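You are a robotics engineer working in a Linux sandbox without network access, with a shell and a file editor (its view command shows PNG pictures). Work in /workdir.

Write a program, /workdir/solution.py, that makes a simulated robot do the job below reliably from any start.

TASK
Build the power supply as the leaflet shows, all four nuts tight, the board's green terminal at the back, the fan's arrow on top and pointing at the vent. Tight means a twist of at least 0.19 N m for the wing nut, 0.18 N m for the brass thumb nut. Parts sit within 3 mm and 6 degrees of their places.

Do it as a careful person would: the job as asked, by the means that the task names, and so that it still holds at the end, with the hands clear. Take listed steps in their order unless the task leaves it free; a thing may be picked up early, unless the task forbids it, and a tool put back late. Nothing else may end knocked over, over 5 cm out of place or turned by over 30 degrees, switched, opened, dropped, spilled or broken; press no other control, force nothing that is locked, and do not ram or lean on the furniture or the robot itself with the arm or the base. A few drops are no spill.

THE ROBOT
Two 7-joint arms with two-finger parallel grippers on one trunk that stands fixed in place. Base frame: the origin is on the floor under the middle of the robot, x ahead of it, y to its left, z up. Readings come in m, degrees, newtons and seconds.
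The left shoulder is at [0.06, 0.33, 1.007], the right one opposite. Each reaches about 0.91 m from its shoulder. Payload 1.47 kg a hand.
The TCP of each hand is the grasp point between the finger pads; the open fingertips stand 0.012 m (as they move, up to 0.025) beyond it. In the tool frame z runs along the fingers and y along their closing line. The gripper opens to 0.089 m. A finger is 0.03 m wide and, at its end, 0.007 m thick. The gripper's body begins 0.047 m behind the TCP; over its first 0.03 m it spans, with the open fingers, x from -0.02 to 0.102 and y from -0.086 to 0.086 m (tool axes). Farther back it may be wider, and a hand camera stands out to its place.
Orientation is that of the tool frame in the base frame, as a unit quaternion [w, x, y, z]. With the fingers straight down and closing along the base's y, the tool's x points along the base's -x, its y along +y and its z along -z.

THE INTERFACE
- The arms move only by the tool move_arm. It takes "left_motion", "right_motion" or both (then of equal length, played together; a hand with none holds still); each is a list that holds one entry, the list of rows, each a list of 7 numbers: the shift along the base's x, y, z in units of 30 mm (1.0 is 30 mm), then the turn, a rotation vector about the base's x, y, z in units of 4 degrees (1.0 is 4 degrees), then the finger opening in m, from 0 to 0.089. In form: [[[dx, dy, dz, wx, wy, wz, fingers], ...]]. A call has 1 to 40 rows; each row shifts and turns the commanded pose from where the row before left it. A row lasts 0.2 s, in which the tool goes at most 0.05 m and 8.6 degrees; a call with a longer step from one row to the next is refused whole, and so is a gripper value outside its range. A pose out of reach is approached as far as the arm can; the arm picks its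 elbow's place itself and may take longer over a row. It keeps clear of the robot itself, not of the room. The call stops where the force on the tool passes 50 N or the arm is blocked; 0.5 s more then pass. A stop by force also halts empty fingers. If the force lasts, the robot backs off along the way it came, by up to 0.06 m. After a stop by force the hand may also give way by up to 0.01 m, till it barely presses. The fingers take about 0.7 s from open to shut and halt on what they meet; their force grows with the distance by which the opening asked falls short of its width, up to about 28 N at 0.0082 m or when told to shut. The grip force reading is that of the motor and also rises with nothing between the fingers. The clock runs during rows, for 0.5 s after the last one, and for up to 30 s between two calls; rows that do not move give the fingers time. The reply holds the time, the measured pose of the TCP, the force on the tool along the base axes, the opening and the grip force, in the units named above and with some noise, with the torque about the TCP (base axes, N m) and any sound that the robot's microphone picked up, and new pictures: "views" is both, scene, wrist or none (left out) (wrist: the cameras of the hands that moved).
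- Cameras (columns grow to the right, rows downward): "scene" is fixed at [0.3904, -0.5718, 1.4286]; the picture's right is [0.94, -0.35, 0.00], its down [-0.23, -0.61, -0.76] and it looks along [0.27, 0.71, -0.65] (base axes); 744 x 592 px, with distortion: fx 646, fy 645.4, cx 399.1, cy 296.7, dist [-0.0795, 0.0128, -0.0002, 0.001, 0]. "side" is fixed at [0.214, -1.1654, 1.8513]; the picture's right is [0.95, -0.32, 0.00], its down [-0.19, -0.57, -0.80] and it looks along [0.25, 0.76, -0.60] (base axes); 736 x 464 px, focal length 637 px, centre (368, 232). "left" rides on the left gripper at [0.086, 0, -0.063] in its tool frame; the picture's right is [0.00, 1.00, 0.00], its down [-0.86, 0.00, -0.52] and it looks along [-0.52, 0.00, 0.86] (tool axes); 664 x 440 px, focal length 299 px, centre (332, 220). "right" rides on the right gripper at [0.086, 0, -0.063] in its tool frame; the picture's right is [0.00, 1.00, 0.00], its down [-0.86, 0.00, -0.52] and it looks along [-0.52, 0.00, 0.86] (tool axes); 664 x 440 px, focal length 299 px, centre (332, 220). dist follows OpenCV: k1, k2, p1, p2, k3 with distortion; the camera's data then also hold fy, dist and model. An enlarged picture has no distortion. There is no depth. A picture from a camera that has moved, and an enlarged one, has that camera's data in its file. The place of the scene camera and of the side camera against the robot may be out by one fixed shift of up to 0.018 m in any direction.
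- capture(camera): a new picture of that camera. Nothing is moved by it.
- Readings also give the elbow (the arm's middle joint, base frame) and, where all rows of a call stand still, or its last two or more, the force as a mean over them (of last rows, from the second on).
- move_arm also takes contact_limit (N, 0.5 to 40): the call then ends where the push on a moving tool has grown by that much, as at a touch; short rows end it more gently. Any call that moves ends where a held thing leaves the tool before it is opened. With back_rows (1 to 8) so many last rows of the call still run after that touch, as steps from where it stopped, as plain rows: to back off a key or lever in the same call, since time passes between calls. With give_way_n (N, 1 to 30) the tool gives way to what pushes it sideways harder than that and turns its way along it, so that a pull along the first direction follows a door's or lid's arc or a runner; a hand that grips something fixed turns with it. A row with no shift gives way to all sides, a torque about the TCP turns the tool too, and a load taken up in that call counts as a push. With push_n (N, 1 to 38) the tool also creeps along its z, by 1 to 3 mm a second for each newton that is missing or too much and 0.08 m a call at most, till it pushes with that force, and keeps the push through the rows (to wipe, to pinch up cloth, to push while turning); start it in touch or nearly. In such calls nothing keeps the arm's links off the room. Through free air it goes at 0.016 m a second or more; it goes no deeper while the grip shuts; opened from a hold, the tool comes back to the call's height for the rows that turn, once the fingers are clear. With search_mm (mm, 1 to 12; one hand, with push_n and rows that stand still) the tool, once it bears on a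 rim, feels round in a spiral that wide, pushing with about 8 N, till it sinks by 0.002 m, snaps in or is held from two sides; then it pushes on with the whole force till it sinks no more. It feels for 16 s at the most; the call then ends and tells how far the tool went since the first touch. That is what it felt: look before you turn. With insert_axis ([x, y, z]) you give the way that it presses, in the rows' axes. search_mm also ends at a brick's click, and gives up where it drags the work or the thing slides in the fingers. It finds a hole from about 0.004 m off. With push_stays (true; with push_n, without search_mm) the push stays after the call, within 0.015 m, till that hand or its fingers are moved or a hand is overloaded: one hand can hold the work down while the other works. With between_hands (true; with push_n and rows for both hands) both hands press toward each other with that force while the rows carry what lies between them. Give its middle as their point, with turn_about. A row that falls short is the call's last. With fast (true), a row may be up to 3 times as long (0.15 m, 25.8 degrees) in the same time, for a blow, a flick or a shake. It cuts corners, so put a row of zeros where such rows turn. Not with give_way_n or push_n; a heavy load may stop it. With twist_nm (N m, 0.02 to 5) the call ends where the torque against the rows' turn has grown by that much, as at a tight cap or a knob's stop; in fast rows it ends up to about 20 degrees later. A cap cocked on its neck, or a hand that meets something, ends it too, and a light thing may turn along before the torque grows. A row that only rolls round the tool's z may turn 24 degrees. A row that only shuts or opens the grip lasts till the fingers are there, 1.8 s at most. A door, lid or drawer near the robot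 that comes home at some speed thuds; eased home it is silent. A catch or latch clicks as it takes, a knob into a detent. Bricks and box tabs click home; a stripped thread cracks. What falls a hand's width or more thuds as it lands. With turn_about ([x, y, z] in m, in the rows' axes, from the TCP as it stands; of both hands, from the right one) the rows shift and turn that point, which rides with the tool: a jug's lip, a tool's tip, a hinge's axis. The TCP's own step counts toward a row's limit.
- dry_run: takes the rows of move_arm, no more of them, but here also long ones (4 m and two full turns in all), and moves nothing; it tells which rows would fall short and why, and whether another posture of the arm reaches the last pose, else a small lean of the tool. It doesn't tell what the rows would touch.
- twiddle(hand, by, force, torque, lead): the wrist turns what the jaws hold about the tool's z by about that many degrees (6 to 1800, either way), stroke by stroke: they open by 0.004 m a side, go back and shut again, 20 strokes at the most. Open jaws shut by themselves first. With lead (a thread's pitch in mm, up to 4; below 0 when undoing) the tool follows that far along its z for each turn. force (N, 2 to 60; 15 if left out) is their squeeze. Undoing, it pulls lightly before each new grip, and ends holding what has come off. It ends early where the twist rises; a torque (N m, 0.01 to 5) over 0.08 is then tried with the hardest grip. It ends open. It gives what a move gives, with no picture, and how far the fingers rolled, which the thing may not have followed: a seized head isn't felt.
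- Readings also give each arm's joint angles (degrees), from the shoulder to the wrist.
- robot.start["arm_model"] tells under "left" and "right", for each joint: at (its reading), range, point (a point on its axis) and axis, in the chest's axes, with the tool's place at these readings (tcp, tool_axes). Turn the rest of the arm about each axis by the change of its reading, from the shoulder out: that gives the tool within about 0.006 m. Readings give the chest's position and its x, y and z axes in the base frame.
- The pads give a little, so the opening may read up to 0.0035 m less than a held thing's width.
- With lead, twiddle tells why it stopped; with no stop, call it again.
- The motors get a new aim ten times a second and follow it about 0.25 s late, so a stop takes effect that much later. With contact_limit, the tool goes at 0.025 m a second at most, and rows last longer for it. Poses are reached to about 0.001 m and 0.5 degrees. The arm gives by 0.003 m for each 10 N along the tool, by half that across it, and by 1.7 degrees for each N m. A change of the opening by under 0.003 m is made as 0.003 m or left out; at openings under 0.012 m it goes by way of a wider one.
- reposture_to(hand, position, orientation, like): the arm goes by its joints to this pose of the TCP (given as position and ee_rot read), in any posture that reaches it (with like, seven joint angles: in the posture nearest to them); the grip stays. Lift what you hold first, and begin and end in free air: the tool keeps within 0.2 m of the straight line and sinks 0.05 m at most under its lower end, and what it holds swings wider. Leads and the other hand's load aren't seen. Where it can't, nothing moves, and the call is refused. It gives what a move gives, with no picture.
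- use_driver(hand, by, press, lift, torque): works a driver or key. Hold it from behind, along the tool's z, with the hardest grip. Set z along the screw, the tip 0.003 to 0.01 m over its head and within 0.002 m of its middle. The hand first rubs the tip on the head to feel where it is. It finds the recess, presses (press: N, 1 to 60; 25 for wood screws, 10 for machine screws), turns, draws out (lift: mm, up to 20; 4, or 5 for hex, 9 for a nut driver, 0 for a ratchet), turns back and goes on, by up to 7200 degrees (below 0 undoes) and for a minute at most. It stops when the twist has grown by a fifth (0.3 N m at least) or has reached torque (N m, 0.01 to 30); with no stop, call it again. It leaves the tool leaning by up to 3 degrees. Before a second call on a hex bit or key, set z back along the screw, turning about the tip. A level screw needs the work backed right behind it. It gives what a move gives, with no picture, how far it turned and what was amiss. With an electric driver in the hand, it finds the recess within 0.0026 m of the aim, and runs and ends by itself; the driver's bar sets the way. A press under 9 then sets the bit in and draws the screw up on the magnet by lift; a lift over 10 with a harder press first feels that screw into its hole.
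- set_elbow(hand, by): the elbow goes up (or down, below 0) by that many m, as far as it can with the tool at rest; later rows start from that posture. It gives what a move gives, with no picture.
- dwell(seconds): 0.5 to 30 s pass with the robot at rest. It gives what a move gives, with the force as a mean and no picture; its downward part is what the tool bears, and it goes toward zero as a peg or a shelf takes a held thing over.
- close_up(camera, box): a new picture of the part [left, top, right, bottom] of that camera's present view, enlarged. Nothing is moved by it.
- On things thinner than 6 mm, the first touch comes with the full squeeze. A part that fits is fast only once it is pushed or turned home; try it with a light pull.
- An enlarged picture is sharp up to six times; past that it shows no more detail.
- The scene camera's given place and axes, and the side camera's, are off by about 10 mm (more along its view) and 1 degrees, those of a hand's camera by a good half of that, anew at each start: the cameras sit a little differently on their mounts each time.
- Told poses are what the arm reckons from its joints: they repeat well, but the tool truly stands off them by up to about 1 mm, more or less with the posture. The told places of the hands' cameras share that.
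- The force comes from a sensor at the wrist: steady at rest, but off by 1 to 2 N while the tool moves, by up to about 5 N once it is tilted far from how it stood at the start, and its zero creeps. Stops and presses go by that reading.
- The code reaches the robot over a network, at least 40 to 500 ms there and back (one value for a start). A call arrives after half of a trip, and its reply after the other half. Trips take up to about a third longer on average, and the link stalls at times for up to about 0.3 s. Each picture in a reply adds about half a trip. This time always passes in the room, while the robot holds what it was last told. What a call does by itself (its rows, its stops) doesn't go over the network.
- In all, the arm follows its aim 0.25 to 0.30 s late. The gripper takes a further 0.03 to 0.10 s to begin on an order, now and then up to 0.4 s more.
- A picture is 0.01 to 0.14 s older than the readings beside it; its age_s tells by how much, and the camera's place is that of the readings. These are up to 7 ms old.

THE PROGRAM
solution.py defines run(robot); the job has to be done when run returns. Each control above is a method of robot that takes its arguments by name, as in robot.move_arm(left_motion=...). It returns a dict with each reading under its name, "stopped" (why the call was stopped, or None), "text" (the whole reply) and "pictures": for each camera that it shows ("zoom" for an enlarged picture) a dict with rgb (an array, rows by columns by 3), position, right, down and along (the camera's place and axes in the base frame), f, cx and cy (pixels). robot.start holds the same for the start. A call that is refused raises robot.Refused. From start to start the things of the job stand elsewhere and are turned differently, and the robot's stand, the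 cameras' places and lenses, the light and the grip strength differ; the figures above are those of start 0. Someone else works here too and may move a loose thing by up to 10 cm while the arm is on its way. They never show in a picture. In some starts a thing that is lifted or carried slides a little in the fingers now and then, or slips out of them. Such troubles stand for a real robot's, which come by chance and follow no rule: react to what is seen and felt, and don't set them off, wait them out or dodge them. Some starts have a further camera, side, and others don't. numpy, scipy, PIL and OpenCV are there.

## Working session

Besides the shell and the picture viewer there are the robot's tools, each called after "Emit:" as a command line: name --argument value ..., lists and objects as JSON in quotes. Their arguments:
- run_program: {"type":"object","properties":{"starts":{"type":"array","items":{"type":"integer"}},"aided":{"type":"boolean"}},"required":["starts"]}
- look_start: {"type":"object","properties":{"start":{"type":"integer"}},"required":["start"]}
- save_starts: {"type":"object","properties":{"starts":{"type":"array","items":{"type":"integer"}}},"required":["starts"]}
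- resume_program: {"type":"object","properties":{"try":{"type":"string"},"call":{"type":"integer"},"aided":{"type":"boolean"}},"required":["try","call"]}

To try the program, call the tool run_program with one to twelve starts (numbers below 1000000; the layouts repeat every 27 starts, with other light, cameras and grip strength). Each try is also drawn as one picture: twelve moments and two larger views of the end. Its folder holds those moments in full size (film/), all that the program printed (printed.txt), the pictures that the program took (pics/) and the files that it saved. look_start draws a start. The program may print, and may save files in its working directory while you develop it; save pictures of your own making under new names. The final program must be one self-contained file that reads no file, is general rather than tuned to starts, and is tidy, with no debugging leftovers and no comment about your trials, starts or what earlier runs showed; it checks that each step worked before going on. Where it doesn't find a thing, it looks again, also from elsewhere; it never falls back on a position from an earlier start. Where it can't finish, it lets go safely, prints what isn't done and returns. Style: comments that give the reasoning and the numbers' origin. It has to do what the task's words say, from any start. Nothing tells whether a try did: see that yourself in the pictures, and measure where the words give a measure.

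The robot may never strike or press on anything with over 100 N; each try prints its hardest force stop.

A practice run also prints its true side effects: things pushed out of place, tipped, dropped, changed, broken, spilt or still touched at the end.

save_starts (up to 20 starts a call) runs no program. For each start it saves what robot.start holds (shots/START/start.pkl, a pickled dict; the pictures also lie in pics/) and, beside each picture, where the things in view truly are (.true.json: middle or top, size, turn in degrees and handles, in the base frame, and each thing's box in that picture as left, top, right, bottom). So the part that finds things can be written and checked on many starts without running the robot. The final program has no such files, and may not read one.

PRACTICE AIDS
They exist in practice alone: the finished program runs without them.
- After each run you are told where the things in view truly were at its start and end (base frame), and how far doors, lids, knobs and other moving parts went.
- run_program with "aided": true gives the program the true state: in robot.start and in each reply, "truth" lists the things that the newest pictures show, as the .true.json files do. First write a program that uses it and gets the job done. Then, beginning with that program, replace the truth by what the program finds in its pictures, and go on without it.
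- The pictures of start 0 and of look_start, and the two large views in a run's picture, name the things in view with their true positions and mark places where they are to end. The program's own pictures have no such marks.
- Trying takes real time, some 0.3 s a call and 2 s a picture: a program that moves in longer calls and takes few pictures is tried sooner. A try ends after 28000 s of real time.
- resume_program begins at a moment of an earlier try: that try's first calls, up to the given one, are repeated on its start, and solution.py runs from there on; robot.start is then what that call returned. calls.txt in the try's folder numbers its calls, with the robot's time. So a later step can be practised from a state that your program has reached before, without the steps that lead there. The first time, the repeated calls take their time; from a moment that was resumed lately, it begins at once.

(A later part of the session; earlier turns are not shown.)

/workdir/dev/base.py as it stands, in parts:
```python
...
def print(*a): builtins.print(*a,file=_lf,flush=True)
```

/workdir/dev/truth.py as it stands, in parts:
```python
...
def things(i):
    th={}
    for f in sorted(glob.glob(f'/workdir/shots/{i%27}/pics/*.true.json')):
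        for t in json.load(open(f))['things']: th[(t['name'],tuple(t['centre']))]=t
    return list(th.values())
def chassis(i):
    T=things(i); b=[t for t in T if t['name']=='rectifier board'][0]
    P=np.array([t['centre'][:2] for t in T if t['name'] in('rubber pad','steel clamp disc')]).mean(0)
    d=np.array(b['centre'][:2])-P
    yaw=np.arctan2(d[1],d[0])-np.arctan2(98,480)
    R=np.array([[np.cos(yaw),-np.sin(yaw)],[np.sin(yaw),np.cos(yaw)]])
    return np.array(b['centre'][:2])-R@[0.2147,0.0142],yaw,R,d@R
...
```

View /tmp/a.png

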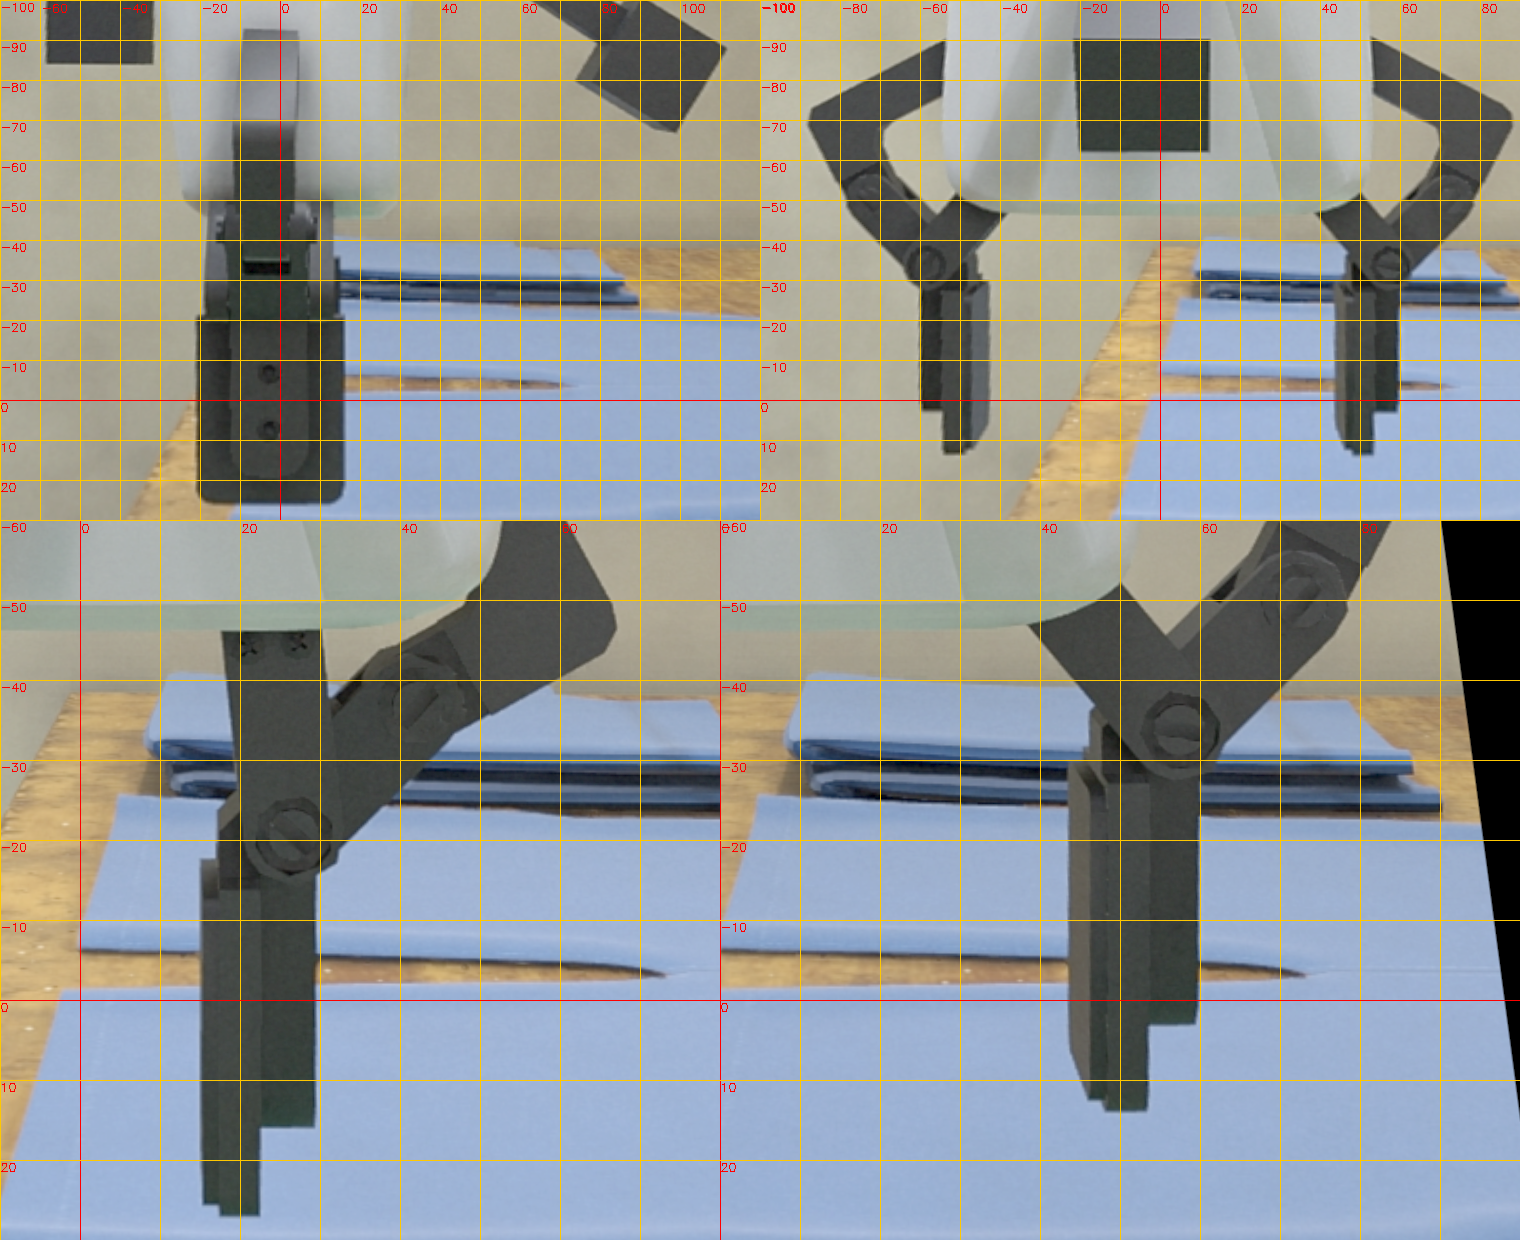

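View /tmp/b.png

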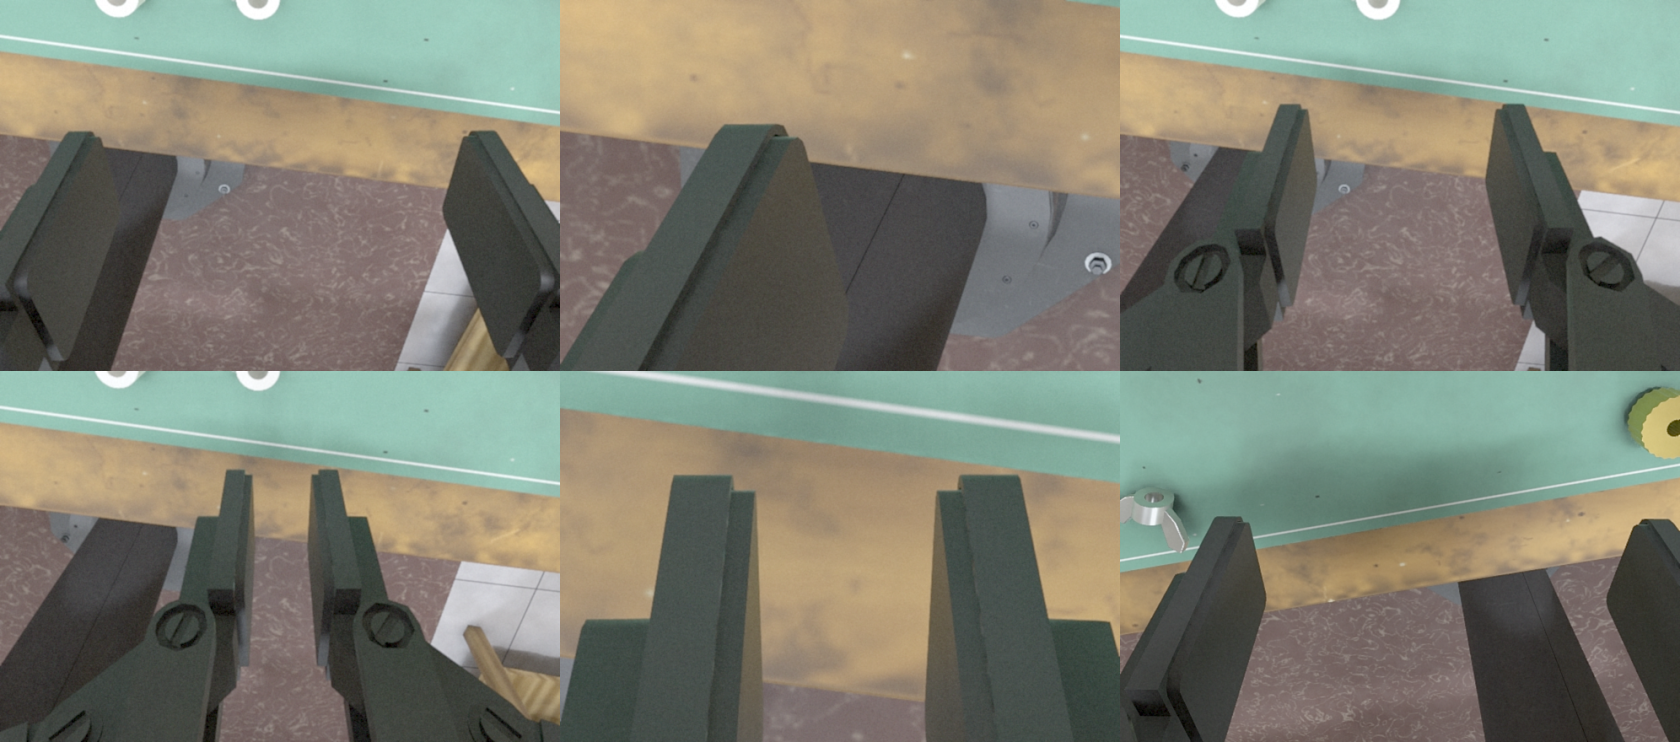

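```bash
cd /workdir; ls; ls dev runs shots | head -100; cat dev/base.py dev/kin.py dev/exp.py dev/truth.py
```

```text
dev
pics
runs
shots
solution.py
start0
dev:
__pycache__
ba.py
base.py
exp.py
kin.py
mont.py
show.py
tri.py
truth.py

runs:
003_start0
004_start0
005_start0
005_start1
006_start0
007_start2
008_start2
009_start0
010_start0

shots:
0
1
10
11
12
13
14
15
16
17
18
19
2
20
21
22
23
24
25
26
27
28
29
3
30
4
5
54
55
6
7
8
9
import numpy as np, pickle, time
from scipy.spatial.transform import Rotation as Ro
def rotv(v): return Ro.from_rotvec(v).as_matrix()
def logr(R): return Ro.from_matrix(R).as_rotvec()
def tool(psi,th):
    return rotv([0,0,np.radians(psi)])@rotv([0,-np.radians(th),0])@np.diag([1.,-1,-1])
def quat2R(q): return Ro.from_quat([q[1],q[2],q[3],q[0]]).as_matrix()
def R2quat(R):
    q=Ro.from_matrix(R).as_quat(); return [float(q[3]),float(q[0]),float(q[1]),float(q[2])]
CAMP=np.array([0.086,0,-0.063])
class Rig:
    def __init__(s,robot):
        s.r=robot; s.last=robot.start; s.log=[]; s.grip={h:0.089 for h in ('left','right')}
    def pose(s,h): return np.array(s.last[h+'_position']),quat2R(s.last[h+'_ee_rot'])
    def call(s,name,**k):
        r=getattr(s.r,name)(**k)
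        if 'left_position' in r: s.last=r
        return r
    def rows(s,h,p,R,grip=None,step=0.045,ang=8.0,n=None):
        p0,R0=s.pose(h); d=np.array(p)-p0; w=np.degrees(logr(R@R0.T))
        if grip is not None: s.grip[h]=grip
        n=n or int(max(1,np.ceil(max(np.linalg.norm(d)/step,np.linalg.norm(w)/ang))))
        return [[float(x) for x in list(d/n/0.03)+list(w/n/4)]+[s.grip[h]]]*n
    def still(s,h,n,grip=None):
        if grip is not None: s.grip[h]=grip
        return [[0,0,0,0,0,0,s.grip[h]]]*n
    def go(s,h,p,R,grip=None,step=0.045,ang=8.0,settle=2,**k):
        rows=s.rows(h,p,R,grip,step,ang)+s.still(h,settle)
        for i in range(0,len(rows),40):
            r=s.call('move_arm',**{h+'_motion':[rows[i:i+40]]},**k)
            if r['stopped']: break
        p1,R1=s.pose(h)
        notes=[l for l in r['text'].split('\n') if ': ' not in l[:28] and 'allow' not in l]
        print(h,'go',np.round(p,4),'err mm',np.round((p1-p)*1000,1),'deg',np.round(np.degrees(logr(R1@R.T)),2),'F',r[h+'_ft_force'],r['stopped'],notes)
        return r
    def shot(s,cam,box=None,tag=''):
        r=s.r.capture(camera=cam) if box is None else s.r.close_up(camera=cam,box=[int(b) for b in box])
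        pic=r['pictures'][cam if box is None else 'zoom']
        s.log.append(dict(pic=pic,cam=cam,tag=tag,box=box,state={k:v for k,v in s.last.items() if k not in('pictures','truth','arm_model')}))
        return pic
    def save(s,name='log.pkl'): pickle.dump(s.log,open(name,'wb'))
def proj(p,X):
    d=np.array(X)-p['position']; z=d@p['along']
    return np.stack([p['cx']+p['f']*(d@p['right'])/z, p['cy']+p['f']*(d@p['down'])/z],-1)
CAMA=np.array([-0.5166,0,0.8562])
def view(target,psi,th,dist,off=0.0):
    """tool pose whose camera looks at target from dist"""
    R=tool(psi,th); a=R@rotv([0,np.radians(off),0])@CAMA
    return np.array(target)-a*dist-R@CAMP,R
def zbox(pic,X,r):
    u,v=proj(pic,X); z=(np.array(X)-pic['position'])@pic['along']
    hh=max(37,r*pic['f']/z); hw=hh*664/440
    hh=min(hh,219);hw=min(hw,331)
    u=np.clip(u,hw,664-hw); v=np.clip(v,hh,440-hh)
    return [u-hw,v-hh,u+hw,v+hh]
import builtins
_lf=open('log.txt','a')
def print(*a): builtins.print(*a,file=_lf,flush=True)
import numpy as np
from scipy.spatial.transform import Rotation as Ro
def skew(a): return np.array([[0,-a[2],a[1]],[a[2],0,-a[0]],[-a[1],a[0],0]])
class Chain:
    def __init__(s,start,h):
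        m=start['arm_model'][h]; A=np.array(start['chest axes']).T; c=np.array(start['chest position'])
        s.q0=np.radians(m['at']); s.lim=np.radians(m['range'])
        s.pt=np.array(m['point'])@A.T+c; s.ax=np.array(m['axis'])@A.T; s.ax/=np.linalg.norm(s.ax,axis=1)[:,None]
        s.tcp=A@m['tcp']+c; s.R=A@np.array(m['tool_axes']).T
        s.K=[skew(a) for a in s.ax]
    def fk(s,q):
        q=np.atleast_2d(q); n=len(q); R=np.tile(np.eye(3),(n,1,1)); t=np.zeros((n,3)); P=[];A=[]
        for j in range(7):
            P.append(R@s.pt[j]+t); A.append(R@s.ax[j])
            d=(q[:,j]-s.q0[j])[:,None,None]; Rj=np.eye(3)+np.sin(d)*s.K[j]+(1-np.cos(d))*(s.K[j]@s.K[j])
            R=R@Rj; t=P[-1]-R@s.pt[j]
        return R@s.tcp+t,R@s.R,np.stack(P,1),np.stack(A,1)
    def ik(s,p,R,q=None,iters=40):
        p=np.atleast_2d(p); R=R.reshape(-1,3,3); n=len(p)
        if q is None: q=s.seed(p,R)
        q=np.array(np.broadcast_to(q,(n,7)))
        W=np.array([1,1,0.3,1,0.7,1,1.])
        for it in range(iters):
            pp,RR,P,A=s.fk(q)
            e=np.c_[p-pp,0.25*Ro.from_matrix(R@RR.transpose(0,2,1)).as_rotvec()]
            J=np.concatenate([np.cross(A,pp[:,None]-P),0.25*A],2).transpose(0,2,1)*W
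            lam=1e-5+0.3*(e**2).sum(1)
            dq=(J.transpose(0,2,1)@np.linalg.solve(J@J.transpose(0,2,1)+lam[:,None,None]*np.eye(6),e[...,None]))[...,0]*W
            q=q+dq
            q[:,6]=(q[:,6]+np.pi)%(2*np.pi)-np.pi
            q[:,3]=np.maximum(q[:,3],np.radians(28))
        return q,np.linalg.norm(e,axis=1)
    def seed(s,p,R):
        n=len(p); q=np.tile(np.radians([0,15,0,95,0,60,0]),(n,1))
        w=p-0.247*R[:,:,2]-s.pt[0]; f=s.fk(q[:1])[0][0]-s.pt[0]
        q[:,0]=(np.arctan2(w[:,1],w[:,0])-np.arctan2(f[1],f[0]))*np.sign(s.ax[0,2])
        _,RR,_,A=s.fk(q); 
        x=R[:,:,0]; a=A[:,6]
        q[:,6]=np.arctan2((np.cross(RR[:,:,0],x)*a).sum(1),(RR[:,:,0]*x).sum(1))
        return q
if __name__=='__main__':
    import pickle
    from base import *
    import builtins; print=builtins.print
    st=pickle.load(open('/workdir/shots/0/start.pkl','rb')); L=pickle.load(open('/workdir/runs/006_start0/log.pkl','rb'))
    for e in L:
        if e['tag']!='full': continue
        h=e['cam']; c=Chain(st,h); S=e['state']; q=np.radians(S[h+'_joint angles'])
        p,R,_,_=c.fk(q); p0=np.array(S[h+'_position']); R0=quat2R(S[h+'_ee_rot'])
        qq,err=c.ik(p0,R0)
        print(h,((p[0]-p0)*1000).round(1),np.degrees(logr(R[0]@R0.T)).round(1),np.round(S[h+'_joint angles']),np.degrees(qq[0]).round(),err.round(5))
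from base import *
from kin import Chain
import truth
class X(Rig):
    def __init__(s,robot):
        super().__init__(robot); s.ch={h:Chain(robot.start,h) for h in('left','right')} if 'arm_model' in robot.start else {h:Chain(pickle.load(open('/workdir/shots/0/start.pkl','rb')),h) for h in('left','right')}
    def notes(s,r): return [l for l in r['text'].split('\n') if l.split(':')[0] not in r and 'allow' not in l]
    def jump(s,h,p,R):
        q,e=s.ch[h].ik(np.array(p),R); t0=s.last['time_s']
        r=s.call('reposture_to',hand=h,position=[float(x) for x in p],orientation=R2quat(R),like=[float(x) for x in np.degrees(q[0])])
        p1,R1=s.pose(h)
        print(h,'jump',np.round(p,4),'dt',round(r['time_s']-t0,1),'err',np.round((p1-p)*1000,1),np.round(np.degrees(logr(R1@R.T)),2),np.degrees(q[0]).round(),e.round(4),r[h+'_joint angles'],r['stopped'],s.notes(r))
    def mv(s,h,rows,tag='',**k):
        r=s.call('move_arm',**{h+'_motion':[[[float(x) for x in row] for row in rows]]},**k); s.rep(h,r,tag); return r
    def rep(s,h,r,tag=''):
        p,R=s.pose(h)
        print(tag,'t',r['time_s'],'p',(p*1000).round(1),'psi',round(np.degrees(np.arctan2(R[0,1],-R[1,1])),1),'F',r.get(h+'_mean force',r[h+'_ft_force']),'T',r[h+'_torque'],'w',r[h+'_gripper_width'],r[h+'_gripper_force'],r['stopped'],s.notes(r))
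    def watch(s,cam,P,r,tag):
        pic=s.cur.get(cam) if hasattr(s,'cur') else None
        if pic is None or cam!='scene':
            if cam=='scene': pic=s.r.start['pictures']['scene']
            else:
                p,R=s.pose(cam); C=R@np.array([[0,-0.8562,-0.5166],[1,0,0],[0,-0.5166,0.8562]])
                pic=dict(position=p+R@CAMP,right=C[:,0],down=C[:,1],along=C[:,2],f=299,cx=332,cy=220)
        return s.shot(cam,zbox(pic,P,r),tag)
import json,glob,numpy as np
def things(i):
    th={}
    for f in sorted(glob.glob(f'/workdir/shots/{i%27}/pics/*.true.json')):
        for t in json.load(open(f))['things']: th[(t['name'],tuple(t['centre']))]=t
    return list(th.values())
def chassis(i):
    T=things(i); b=[t for t in T if t['name']=='rectifier board'][0]
    P=np.array([t['centre'][:2] for t in T if t['name'] in('rubber pad','steel clamp disc')]).mean(0)
    d=np.array(b['centre'][:2])-P
    yaw=np.arctan2(d[1],d[0])-np.arctan2(98,480)
    R=np.array([[np.cos(yaw),-np.sin(yaw)],[np.sin(yaw),np.cos(yaw)]])
    return np.array(b['centre'][:2])-R@[0.2147,0.0142],yaw,R,d@R
if __name__=='__main__':
    S=np.array([[0.06,0.33],[0.06,-0.33]])
    for i in range(27):
        c,yaw,R,d=chassis(i)
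        s=''
        for n,p in dict(B1=(-100,0),B2=(-22,0),FL=(32,-46),BL=(32,46),BR=(84,46),slot=(127,0),board0=(215,14)).items():
            X=c+R@np.array(p)/1000; s+=f' {n} '+'/'.join(f'{x*1000:.0f}' for x in np.linalg.norm(S-X,axis=1))
        b=[t for t in things(i) if t['name']=='rectifier board'][0]
        print(i,(c*1000).round(),round(np.degrees(yaw),1),b['yaw'],(d*1000).round(),s)
```

View /workdir/start0/pics/000_scene.png

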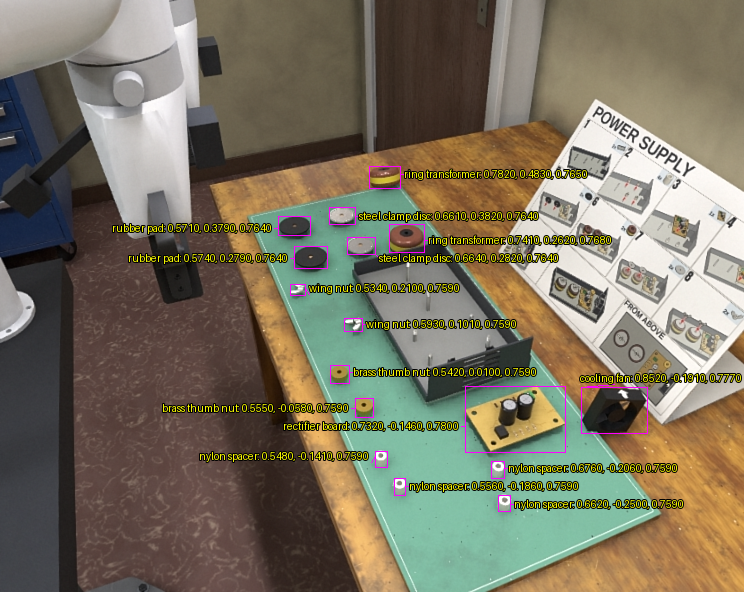

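```bash
cd /workdir/dev; cat show.py mont.py; python truth.py; python -c "
import pickle
L=pickle.load(open('/workdir/runs/006_start0/log.pkl','rb'))
for i,e in enumerate(L): print(i,e['cam'],e['tag'],round(e['pic']['f']),end=' | ')
"; cat /workdir/shots/0/pics/*scene*.true.json | head -c 1500
```

```text
import sys,pickle,cv2,numpy as np
sys.path.insert(0,'/workdir/dev')
from mont import mont
run,tag,cols,w=sys.argv[1],sys.argv[2],int(sys.argv[3]),int(sys.argv[4])
L=pickle.load(open(f'/workdir/runs/{run}/log.pkl','rb'))
ims=[]
for i,e in enumerate(L):
    if e['tag'] in tag.split(',') or str(i) in tag.split(','):
        im=e['pic']['rgb'][...,::-1].copy(); cv2.putText(im,f"{i} {e['tag']}",(4,24),0,0.8,(0,0,255),2); ims.append(im)
mont(ims,cols,'/tmp/a.png',w)
import sys,cv2,numpy as np,os
def mont(files,cols,out,w=None,rot=False,label=True):
    ims=[cv2.imread(f) if isinstance(f,str) else f for f in files]
    h0,w0=ims[0].shape[:2]
    w=w or w0; h=int(h0*w/w0)
    o=[]
    for f,im in zip(files,ims):
        im=cv2.resize(im,(w,h),interpolation=cv2.INTER_AREA if w<im.shape[1] else cv2.INTER_CUBIC)
        if rot: im=im[::-1,::-1].copy()
        if label and isinstance(f,str): cv2.putText(im,os.path.basename(f)[:-4],(4,16),0,0.55,(0,0,255),2)
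        o.append(im)
    while len(o)%cols: o.append(np.zeros_like(o[0]))
    cv2.imwrite(out,np.vstack([np.hstack(o[i:i+cols]) for i in range(0,len(o),cols)]))
if __name__=='__main__':
    out,cols,w=sys.argv[1],int(sys.argv[2]),int(sys.argv[3])
    mont(sys.argv[4:],abs(cols),out,w,rot=cols<0)
0 [710.  68.] -88.0 -88.0 [480.  98.]  B1 667/816 B2 693/774 FL 674/707 BL 756/788 BR 779/767 slot 762/709 board0 824/696
1 [697. -81.] -93.3 -94.0 [481.  98.]  B1 714/732 B2 748/694 FL 736/629 BL 814/714 BR 841/698 slot 828/642 board0 895/640
2 [649.  -1.] -86.4 -87.0 [480.  98.]  B1 627/724 B2 664/685 FL 657/620 BL 732/705 BR 761/687 slot 752/631 board0 823/628
3 [715. 110.] -90.0 -90.0 [480.  98.]  B1 666/849 B2 684/801 FL 659/733 BL 745/811 BR 764/786 slot 741/726 board0 798/706
4 [721. 136.] -85.2 -85.0 [480.  98.]  B1 659/863 B2 681/820 FL 659/753 BL 743/834 BR 765/811 slot 744/752 board0 804/737
5 [736. 125.] -85.7 -86.0 [480.  98.]  B1 677/869 B2 699/826 FL 676/759 BL 761/840 BR 782/819 slot 761/760 board0 820/746
6 [673. 280.] -77.3 -77.0 [481.  98.]  B1 593/922 B2 609/877 FL 582/809 BL 669/888 BR 687/864 slot 664/805 board0 721/786
7 [627. 291.] -75.3 -75.0 [481.  98.]  B1 544/899 B2 561/853 FL 537/785 BL 622/864 BR 642/839 slot 620/779 board0 680/759
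8 [684. -15.] -91.8 -92.0 [481.  98.]  B1 673/752 B2 703/709 FL 688/643 BL 768/725 BR 794/705 slot 779/647 board0 844/639
9 [644.   7.] -88.2 -88.0 [480.  98.]  B1 622/727 B2 656/685 FL 646/619 BL 723/701 BR 751/682 slot 740/624 board0 809/617
10 [639.  88.] -86.3 -87.0 [481.  98.]  B1 590/772 B2 618/726 FL 602/658 BL 683/738 BR 708/715 slot 693/656 board0 759/640
11 [658. -11.] -98.5 -99.0 [480.  98.]  B1 658/742 B2 680/691 FL 658/622 BL 742/698 BR 764/671 slot 743/611 board0 803/589
12 [625. 183.] -83.8 -84.0 [480.  98.]  B1 556/826 B2 576/776 FL 554/707 BL 638/783 BR 659/757 slot 640/696 board0 701/673
13 [709. 269.] -75.1 -75.0 [480.  98.]  B1 624/934 B2 645/894 FL 622/828 BL 706/910 BR 727/890 slot 706/832 board0 765/819
14 [667. 157.] -84.3 -85.0 [480.  98.]  B1 601/837 B2 623/790 FL 602/722 BL 685/801 BR 707/777 slot 688/717 board0 749/698
15 [652. 289.] -74.8 -75.0 [480.  98.]  B1 569/913 B2 587/868 FL 562/801 BL 648/881 BR 667/858 slot 646/799 board0 706/782
16 [633. 171.] -82.2 -83.0 [480.  98.]  B1 563/820 B2 586/773 FL 567/705 BL 650/783 BR 673/759 slot 655/699 board0 719/681
17 [691. 125.] -81.5 -82.0 [481.  98.]  B1 625/829 B2 654/788 FL 638/723 BL 719/806 BR 744/786 slot 729/729 board0 794/720
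18 [731. -69.] -92.2 -92.0 [481.  98.]  B1 738/765 B2 770/729 FL 757/665 BL 836/751 BR 863/735 slot 849/680 board0 914/678
19 [689.  76.] -84.3 -85.0 [480.  98.]  B1 638/799 B2 668/759 FL 654/693 BL 733/776 BR 759/757 slot 745/700 board0 811/692
20 [ 615. -179.] -101.8 -102.0 [481.  98.]  B1 707/627 B2 742/586 FL 732/520 BL 809/604 BR 837/586 slot 825/530 board0 893/528
21 [660. 160.] -76.0 -76.0 [480.  98.]  B1 581/822 B2 613/784 FL 602/720 BL 680/804 BR 707/786 slot 696/730 board0 764/724
22 [686. 170.] -75.3 -75.0 [480.  98.]  B1 604/846 B2 635/810 FL 623/746 BL 702/831 BR 729/815 slot 716/758 board0 784/754
23 [632. -81.] -101.4 -102.0 [480.  98.]  B1 669/686 B2 695/636 FL 677/568 BL 759/645 BR 782/620 slot 765/561 board0 827/544
24 [738.  -4.] -96.0 -96.0 [480.  98.]  B1 727/809 B2 749/764 FL 725/697 BL 810/777 BR 831/754 slot 809/694 board0 866/679
25 [683. -78.] -97.8 -98.0 [480.  98.]  B1 708/727 B2 736/683 FL 719/616 BL 800/698 BR 824/677 slot 808/619 board0 871/609
26 [661. -48.] -102.4 -103.0 [480.  98.]  B1 683/729 B2 703/678 FL 679/608 BL 765/683 BR 785/656 slot 763/595 board0 820/573
0 right full 299 | 1 right slot 1003 | 2 right studs 1020 | 3 right board 1070 | 4 right fan 1253 | 5 right wing 1772 | 6 right thumb 1778 | 7 right full 299 | 8 right slot 950 | 9 right studs 1012 | 10 right bolts 1161 | 11 right board 960 | 12 right fan 1174 | 13 right wing 1772 | 14 right full 299 | 15 right slot 1044 | 16 right studs 1096 | 17 right bolts 1253 | 18 right board 1073 | 19 right fan 1399 | 20 right sp 1778 | 21 right full 299 | 22 right slot 1141 | 23 right studs 1248 | 24 right bolts 1588 | 25 right board 1079 | 26 right fan 1493 | 27 right wing 1772 | 28 right full 299 | 29 right slot 1141 | 30 right studs 1306 | 31 right bolts 1778 | 32 right board 982 | 33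 right fan 1115 | 34 right wing 1772 | 35 right thumb 1778 | 36 right full 299 | 37 right slot 906 | 38 right studs 978 | 39 right bolts 1154 | 40 right board 894 | 41 right wing 1772 | 42 right thumb 1778 | 43 right sp 1772 | 44 right full 299 | 45 right slot 895 | 46 right studs 973 | 47 right bolts 1154 | 48 right board 889 | 49 right wing 1772 | 50 right thumb 1772 | 51 right sp 1778 | 52 right full 299 | 53 right wing 1778 | 54 right thumb 1772 | 55 right sp 1772 | 56 right full 299 | 57 right slot 1164 | 58 right studs 1233 | 59 right bolts 1478 | 60 right board 1161 | 61 right fan 1682 | 62 right wing 1772 | 63 right sp 1772 | 64 left full 299 | 65 left disc 1772 | 66 left pad 1778 | 67 left wing2 1772 | 68 left full 299 | 69 left disc 1772 | 70 left pad 1778 | 71 left wing2 1772 | 72 left full 299 | 73 left disc 1772 | 74 left pad 1778 | 75 left wing2 1772 | 76 left full 299 | 77 left disc 1772 | 78 left pad 1778 | 79 left wing2 1772 | 80 left full 299 | 81 left slot 1588 | 82 left studs 1495 | 83 left bolts 1398 | 84 left board 1778 | 85 left fan 1772 | 86 left wing 1772 | 87 left thumb 1772 | 88 left sp 1778 | 89 left tr 1356 | 90 left disc 1446 | 91 left wing2 1772 | 92 left full 299 | 93 left bolts 831 | 94 left wing 1772 | 95 left tr 1323 | 96 left disc 1641 | 97 left pad 1711 | 98 left wing2 1778 | 99 left full 299 | 100 left wing 1772 | 101 left disc 852 | 102 left pad 1218 | 103 left wing2 1772 | 104 left full 299 | 105 left slot 1248 | 106 left studs 1289 | 107 left bolts 1478 | 108 left fan 1772 | 109 left wing 1772 | 110 left tr 1778 | 111 left disc 1772 | 112 left pad 1446 | {"time_s": 0.0, "things": [{"name": "rubber pad", "centre": [0.574, 0.279, 0.764], "size": [0.056, 0.056, 0.003], "yaw": -88.0, "tilt": 0, "foot_top_z": [0.763, 0.766], "box": [294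, 246, 327, 268]}, {"name": "ring transformer", "centre": [0.741, 0.262, 0.768], "size": [0.06, 0.06, 0.032], "yaw": 4.0, "tilt": 0, "foot_top_z": [0.752, 0.784], "box": [389, 224, 424, 252]}, {"name": "steel clamp disc", "centre": [0.664, 0.282, 0.764], "size": [0.048, 0.048, 0.002], "yaw": -88.0, "tilt": 0, "foot_top_z": [0.763, 0.765], "box": [347, 237, 375, 254]}, {"name": "rubber pad", "centre": [0.571, 0.379, 0.764], "size": [0.056, 0.056, 0.003], "yaw": -88.0, "tilt": 0, "foot_top_z": [0.763, 0.766], "box": [278, 216, 310, 235]}, {"name": "ring transformer", "centre": [0.782, 0.483, 0.765], "size": [0.06, 0.06, 0.032], "yaw": -32.0, "tilt": 19, "foot_top_z": [0.736, 0.793], "box": [369, 166, 400, 188]}, {"name": "steel clamp disc", "centre": [0.661, 0.382, 0.764], "size": [0.048, 0.048, 0.002], "yaw": -88.0, "tilt": 0, "foot_top_z": [0.763, 0.765], "box": [329, 207, 355, 224]}, {"name": "nylon spacer", "centre": [0.548, -0.141, 0.759], "size": [0.014, 0.014, 0.014], "yaw": -112.0, "tilt": 0, "foot_top_z": [0.752, 0.766], "box": [375, 451, 387, 467]}, {"name": "nylon spacer", "centre": [0.676, -0.206, 0.759], "size": [0.014, 0.014, 0.014], "yaw": -12.0, "tilt": 0, "foot_top_z": [0.752, 0.766], "box": [491, 461, 504, 478]}, {"name": "nylon spacer", "centre": [0.556, -0.186, 0.759], "size": [0.0
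```

```bash
cd /workdir/dev; python - <<'E'
import truth,numpy as np
for i in range(27):
    c,yaw,R,d=truth.chassis(i)
    T=truth.things(i); s=''
    for t in sorted(T,key=lambda t:t['name']):
        n=t['name']
        if n in('rubber pad','steel clamp disc','rectifier board'): continue
        k={'nylon spacer':'s','brass thumb nut':'t','wing nut':'w','ring transformer':'R','cooling fan':'F'}.get(n,n)
        p=np.array(t['centre'])*1000
        tl=[v for kk,v in t.items() if 'tilt' in kk]
        s+=f" {k}({p[0]:.0f},{p[1]:.0f},{p[2]:.0f}"+(f" T{tl[0]:.0f}" if tl else '')+')'
    print(i,(c*1000).round(),round(np.degrees(yaw)),s)
E
```

```text
0 [710.  68.] -88  t(542,10,759 T0) t(555,-58,759 T0) F(852,-191,777 T14) s(548,-141,759 T0) s(676,-206,759 T0) s(556,-186,759 T0) s(662,-250,759 T0) R(741,262,768 T0) R(782,483,765 T19) w(534,210,759 T90) w(593,101,759 T90)
1 [697. -81.] -93  t(480,-181,752 T90) t(472,-254,752 T90) F(697,-372,782 T0) s(523,24,759 T0) s(593,-305,759 T0) s(558,-215,759 T0) s(505,-300,759 T0) R(635,343,763 T16) R(797,331,764 T16) w(559,-9,759 T90) w(511,-35,759 T90)
2 [649.  -1.] -86  t(439,-49,747 T0) t(516,-123,759 T0) F(708,-344,782 T0) s(664,-293,759 T0) s(452,-363,747 T0) s(768,-320,759 T0) s(541,-178,759 T0) R(589,410,765 T18) R(728,208,768 T0) w(519,136,759 T90) w(453,115,759 T90)
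3 [715. 110.] -90  t(539,87,759 T0) t(601,67,759 T0) F(867,-195,750 T90) s(567,212,759 T0) s(554,-62,759 T0) s(519,-69,759 T0) s(502,-134,747 T0) R(806,313,768 T0) R(795,520,765 T20) w(503,193,749 T76) w(602,168,759 T90)
4 [721. 136.] -85  t(546,107,759 T0) t(560,-56,759 T0) F(821,-191,782 T0) s(560,217,759 T0) s(627,55,759 T0) s(828,89,759 T0) s(643,-185,759 T0) R(805,397,768 T0) R(675,551,764 T16) w(510,202,749 T70) w(606,184,759 T90)
5 [736. 125.] -86  t(543,94,759 T0) t(544,27,759 T0) F(764,-240,782 T0) s(613,-271,759 T0) s(568,-133,759 T0) s(834,-193,759 T0) s(658,-90,759 T0) R(754,362,768 T0) R(806,480,768 T0) w(518,282,749 T76) w(522,143,748 T80)
6 [673. 280.] -77  t(574,200,759 T0) t(575,110,759 T0) F(789,4,782 T0) s(681,-98,759 T0) s(502,225,759 T0) s(504,51,746 T90) s(667,-35,759 T0) R(679,516,768 T0) R(718,636,765 T20) w(459,367,759 T90) w(493,300,759 T90)
7 [627. 291.] -75  t(431,198,752 T90) t(512,121,759 T0) F(754,22,782 T0) s(796,126,746 T90) s(723,-104,747 T0) s(548,-40,759 T0) s(621,60,759 T0) R(626,514,768 T0) R(501,670,768 T0) w(431,379,759 T90) w(487,293,759 T90)
8 [684. -15.] -92  t(558,-59,759 T0) t(513,-162,759 T0) F(666,-382,782 T0) s(790,-25,759 T0) s(510,-384,759 T0) s(436,-375,747 T180) s(576,-125,759 T0) R(521,400,766 T22) R(771,345,768 T0) w(576,101,759 T90) w(503,32,759 T90)
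9 [644.   7.] -88  t(482,-27,759 T0) t(433,-142,747 T0) F(632,-328,782 T0) s(462,-344,759 T0) s(491,-139,759 T0) s(482,-219,759 T0) s(627,-381,759 T0) R(693,224,768 T0) R(555,421,764 T17) w(432,112,750 T95) w(502,58,761 T0)
10 [639.  88.] -86  t(434,12,751 T51) t(493,-7,759 T0) F(652,-358,750 T90) s(691,-224,759 T0) s(563,-103,759 T0) s(507,-85,759 T0) s(502,-240,759 T0) R(580,498,765 T19) R(495,498,764 T16) w(432,223,759 T90) w(425,120,747 T90)
11 [658. -11.] -98  t(543,-44,759 T0) t(450,-152,759 T0) F(583,-318,782 T0) s(477,91,759 T0) s(537,-92,759 T0) s(471,-368,759 T0) s(743,-238,747 T0) R(777,175,768 T0) R(784,277,768 T0) w(499,123,759 T90) w(528,65,761 T0)
12 [625. 183.] -84  t(446,136,759 T0) t(494,98,759 T0) F(736,-108,782 T0) s(729,166,759 T0) s(580,-194,759 T0) s(463,-98,759 T0) s(512,-261,747 T180) R(657,403,768 T0) R(643,522,768 T0) w(398,314,747 T90) w(458,249,759 T90)
13 [709. 269.] -75  t(603,132,759 T0) t(654,71,759 T0) F(872,-27,782 T0) s(702,-177,746 T90) s(543,148,759 T0) s(820,-124,747 T0) s(504,208,747 T0) R(708,491,768 T0) R(672,612,768 T0) w(493,344,759 T90) w(559,287,761 T0)
14 [667. 157.] -84  t(511,119,759 T0) t(516,-12,759 T0) F(734,-149,782 T0) s(463,104,747 T0) s(626,-140,759 T0) s(491,-98,759 T0) s(563,107,759 T0) R(701,377,768 T0) R(751,547,765 T19) w(536,299,759 T90) w(523,235,759 T90)
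15 [652. 289.] -75  t(468,164,751 T51) t(503,123,759 T0) F(704,1,782 T0) s(783,-49,759 T0) s(755,33,759 T0) s(645,-7,759 T0) s(516,-9,747 T0) R(649,497,768 T0) R(616,628,768 T0) w(422,355,749 T73) w(483,310,759 T90)
16 [633. 171.] -82  t(442,106,759 T0) t(486,26,759 T0) F(735,-160,782 T0) s(674,-144,759 T0) s(589,-187,759 T0) s(789,-82,746 T90) s(645,-160,759 T0) R(696,411,768 T0) R(667,569,768 T0) w(412,251,750 T94) w(445,218,759 T90)
17 [691. 125.] -81  t(531,63,759 T0) t(500,-37,752 T90) F(805,-225,782 T0) s(498,18,747 T0) s(513,-122,747 T0) s(645,-201,759 T0) s(650,-104,759 T0) R(608,505,768 T0) R(708,352,768 T0) w(493,262,759 T90) w(546,173,759 T90)
18 [731. -69.] -92  t(550,-87,759 T0) t(538,-210,759 T0) F(711,-455,782 T0) s(539,4,759 T0) s(600,-395,759 T0) s(615,-324,759 T0) s(544,-139,759 T0) R(706,350,764 T16) R(850,224,768 T0) w(595,92,759 T90) w(594,-8,761 T0)
19 [689.  76.] -84  t(477,32,752 T90) t(567,-72,759 T0) F(758,-235,782 T0) s(617,-259,759 T0) s(478,-212,747 T180) s(638,-95,759 T0) s(700,-298,759 T0) R(735,310,768 T0) R(717,442,768 T0) w(577,179,759 T90) w(491,112,759 T90)
20 [ 615. -179.] -102  t(393,-209,751 T50) t(393,-317,759 T0) F(587,-530,782 T0) s(450,-124,759 T0) s(500,-464,759 T0) s(372,-549,746 T90) s(576,-459,759 T0) R(756,85,768 T0) R(721,225,764 T16) w(435,-32,749 T73) w(463,-87,759 T90)
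21 [660. 160.] -76  t(535,83,759 T0) t(591,-27,759 T0) F(830,-86,782 T0) s(520,-244,747 T180) s(554,-113,759 T0) s(829,-34,747 T0) s(632,-39,759 T0) R(626,581,764 T16) R(661,416,768 T0) w(470,265,759 T90) w(450,208,759 T90)
22 [686. 170.] -75  t(528,49,759 T0) t(552,7,759 T0) F(825,-139,782 T0) s(593,-124,759 T0) s(598,-231,759 T0) s(759,-194,759 T0) s(692,-220,759 T0) R(692,419,768 T0) R(688,552,768 T0) w(492,264,759 T90) w(551,207,759 T90)
23 [632. -81.] -101  t(506,-141,759 T0) t(439,-144,759 T0) F(729,-366,750 T90) s(639,-475,759 T0) s(550,-397,759 T0) s(408,-316,759 T0) s(650,-384,759 T0) R(688,327,765 T19) R(821,231,765 T19) w(489,72,759 T90) w(484,10,759 T90)
24 [738.  -4.] -96  t(614,-126,759 T0) t(521,-174,759 T0) F(712,-345,782 T0) s(752,-417,747 T0) s(588,-69,759 T0) s(529,6,747 T0) s(549,-363,759 T0) R(621,409,768 T0) R(875,328,768 T0) w(611,121,761 T0) w(548,69,759 T90)
25 [683. -78.] -98  t(507,-133,759 T0) t(493,-185,759 T0) F(688,-377,782 T0) s(501,-89,759 T0) s(554,-145,759 T0) s(595,-483,747 T0) s(471,-361,759 T0) R(775,112,768 T0) R(824,207,768 T0) w(516,51,759 T90) w(500,-9,758 T118)
26 [661. -48.] -102  t(464,-21,759 T0) t(435,-188,759 T0) F(720,-361,779 T19) s(576,-356,759 T0) s(500,-124,759 T0) s(440,-132,759 T0) s(659,-390,759 T0) R(790,341,766 T22) R(815,169,768 T0) w(487,135,751 T120) w(521,55,759 T90)
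```

```bash
cd /workdir/dev; python show.py 006_start0 0,7,14,21,28,36,64,80,92 3 660; cp /tmp/a.png /tmp/b.png;  python show.py 006_start0 2,3,4,5,6,9,10,15,20,24,27,29,65,66,67,89 4 498
```

```text
(no output)
```

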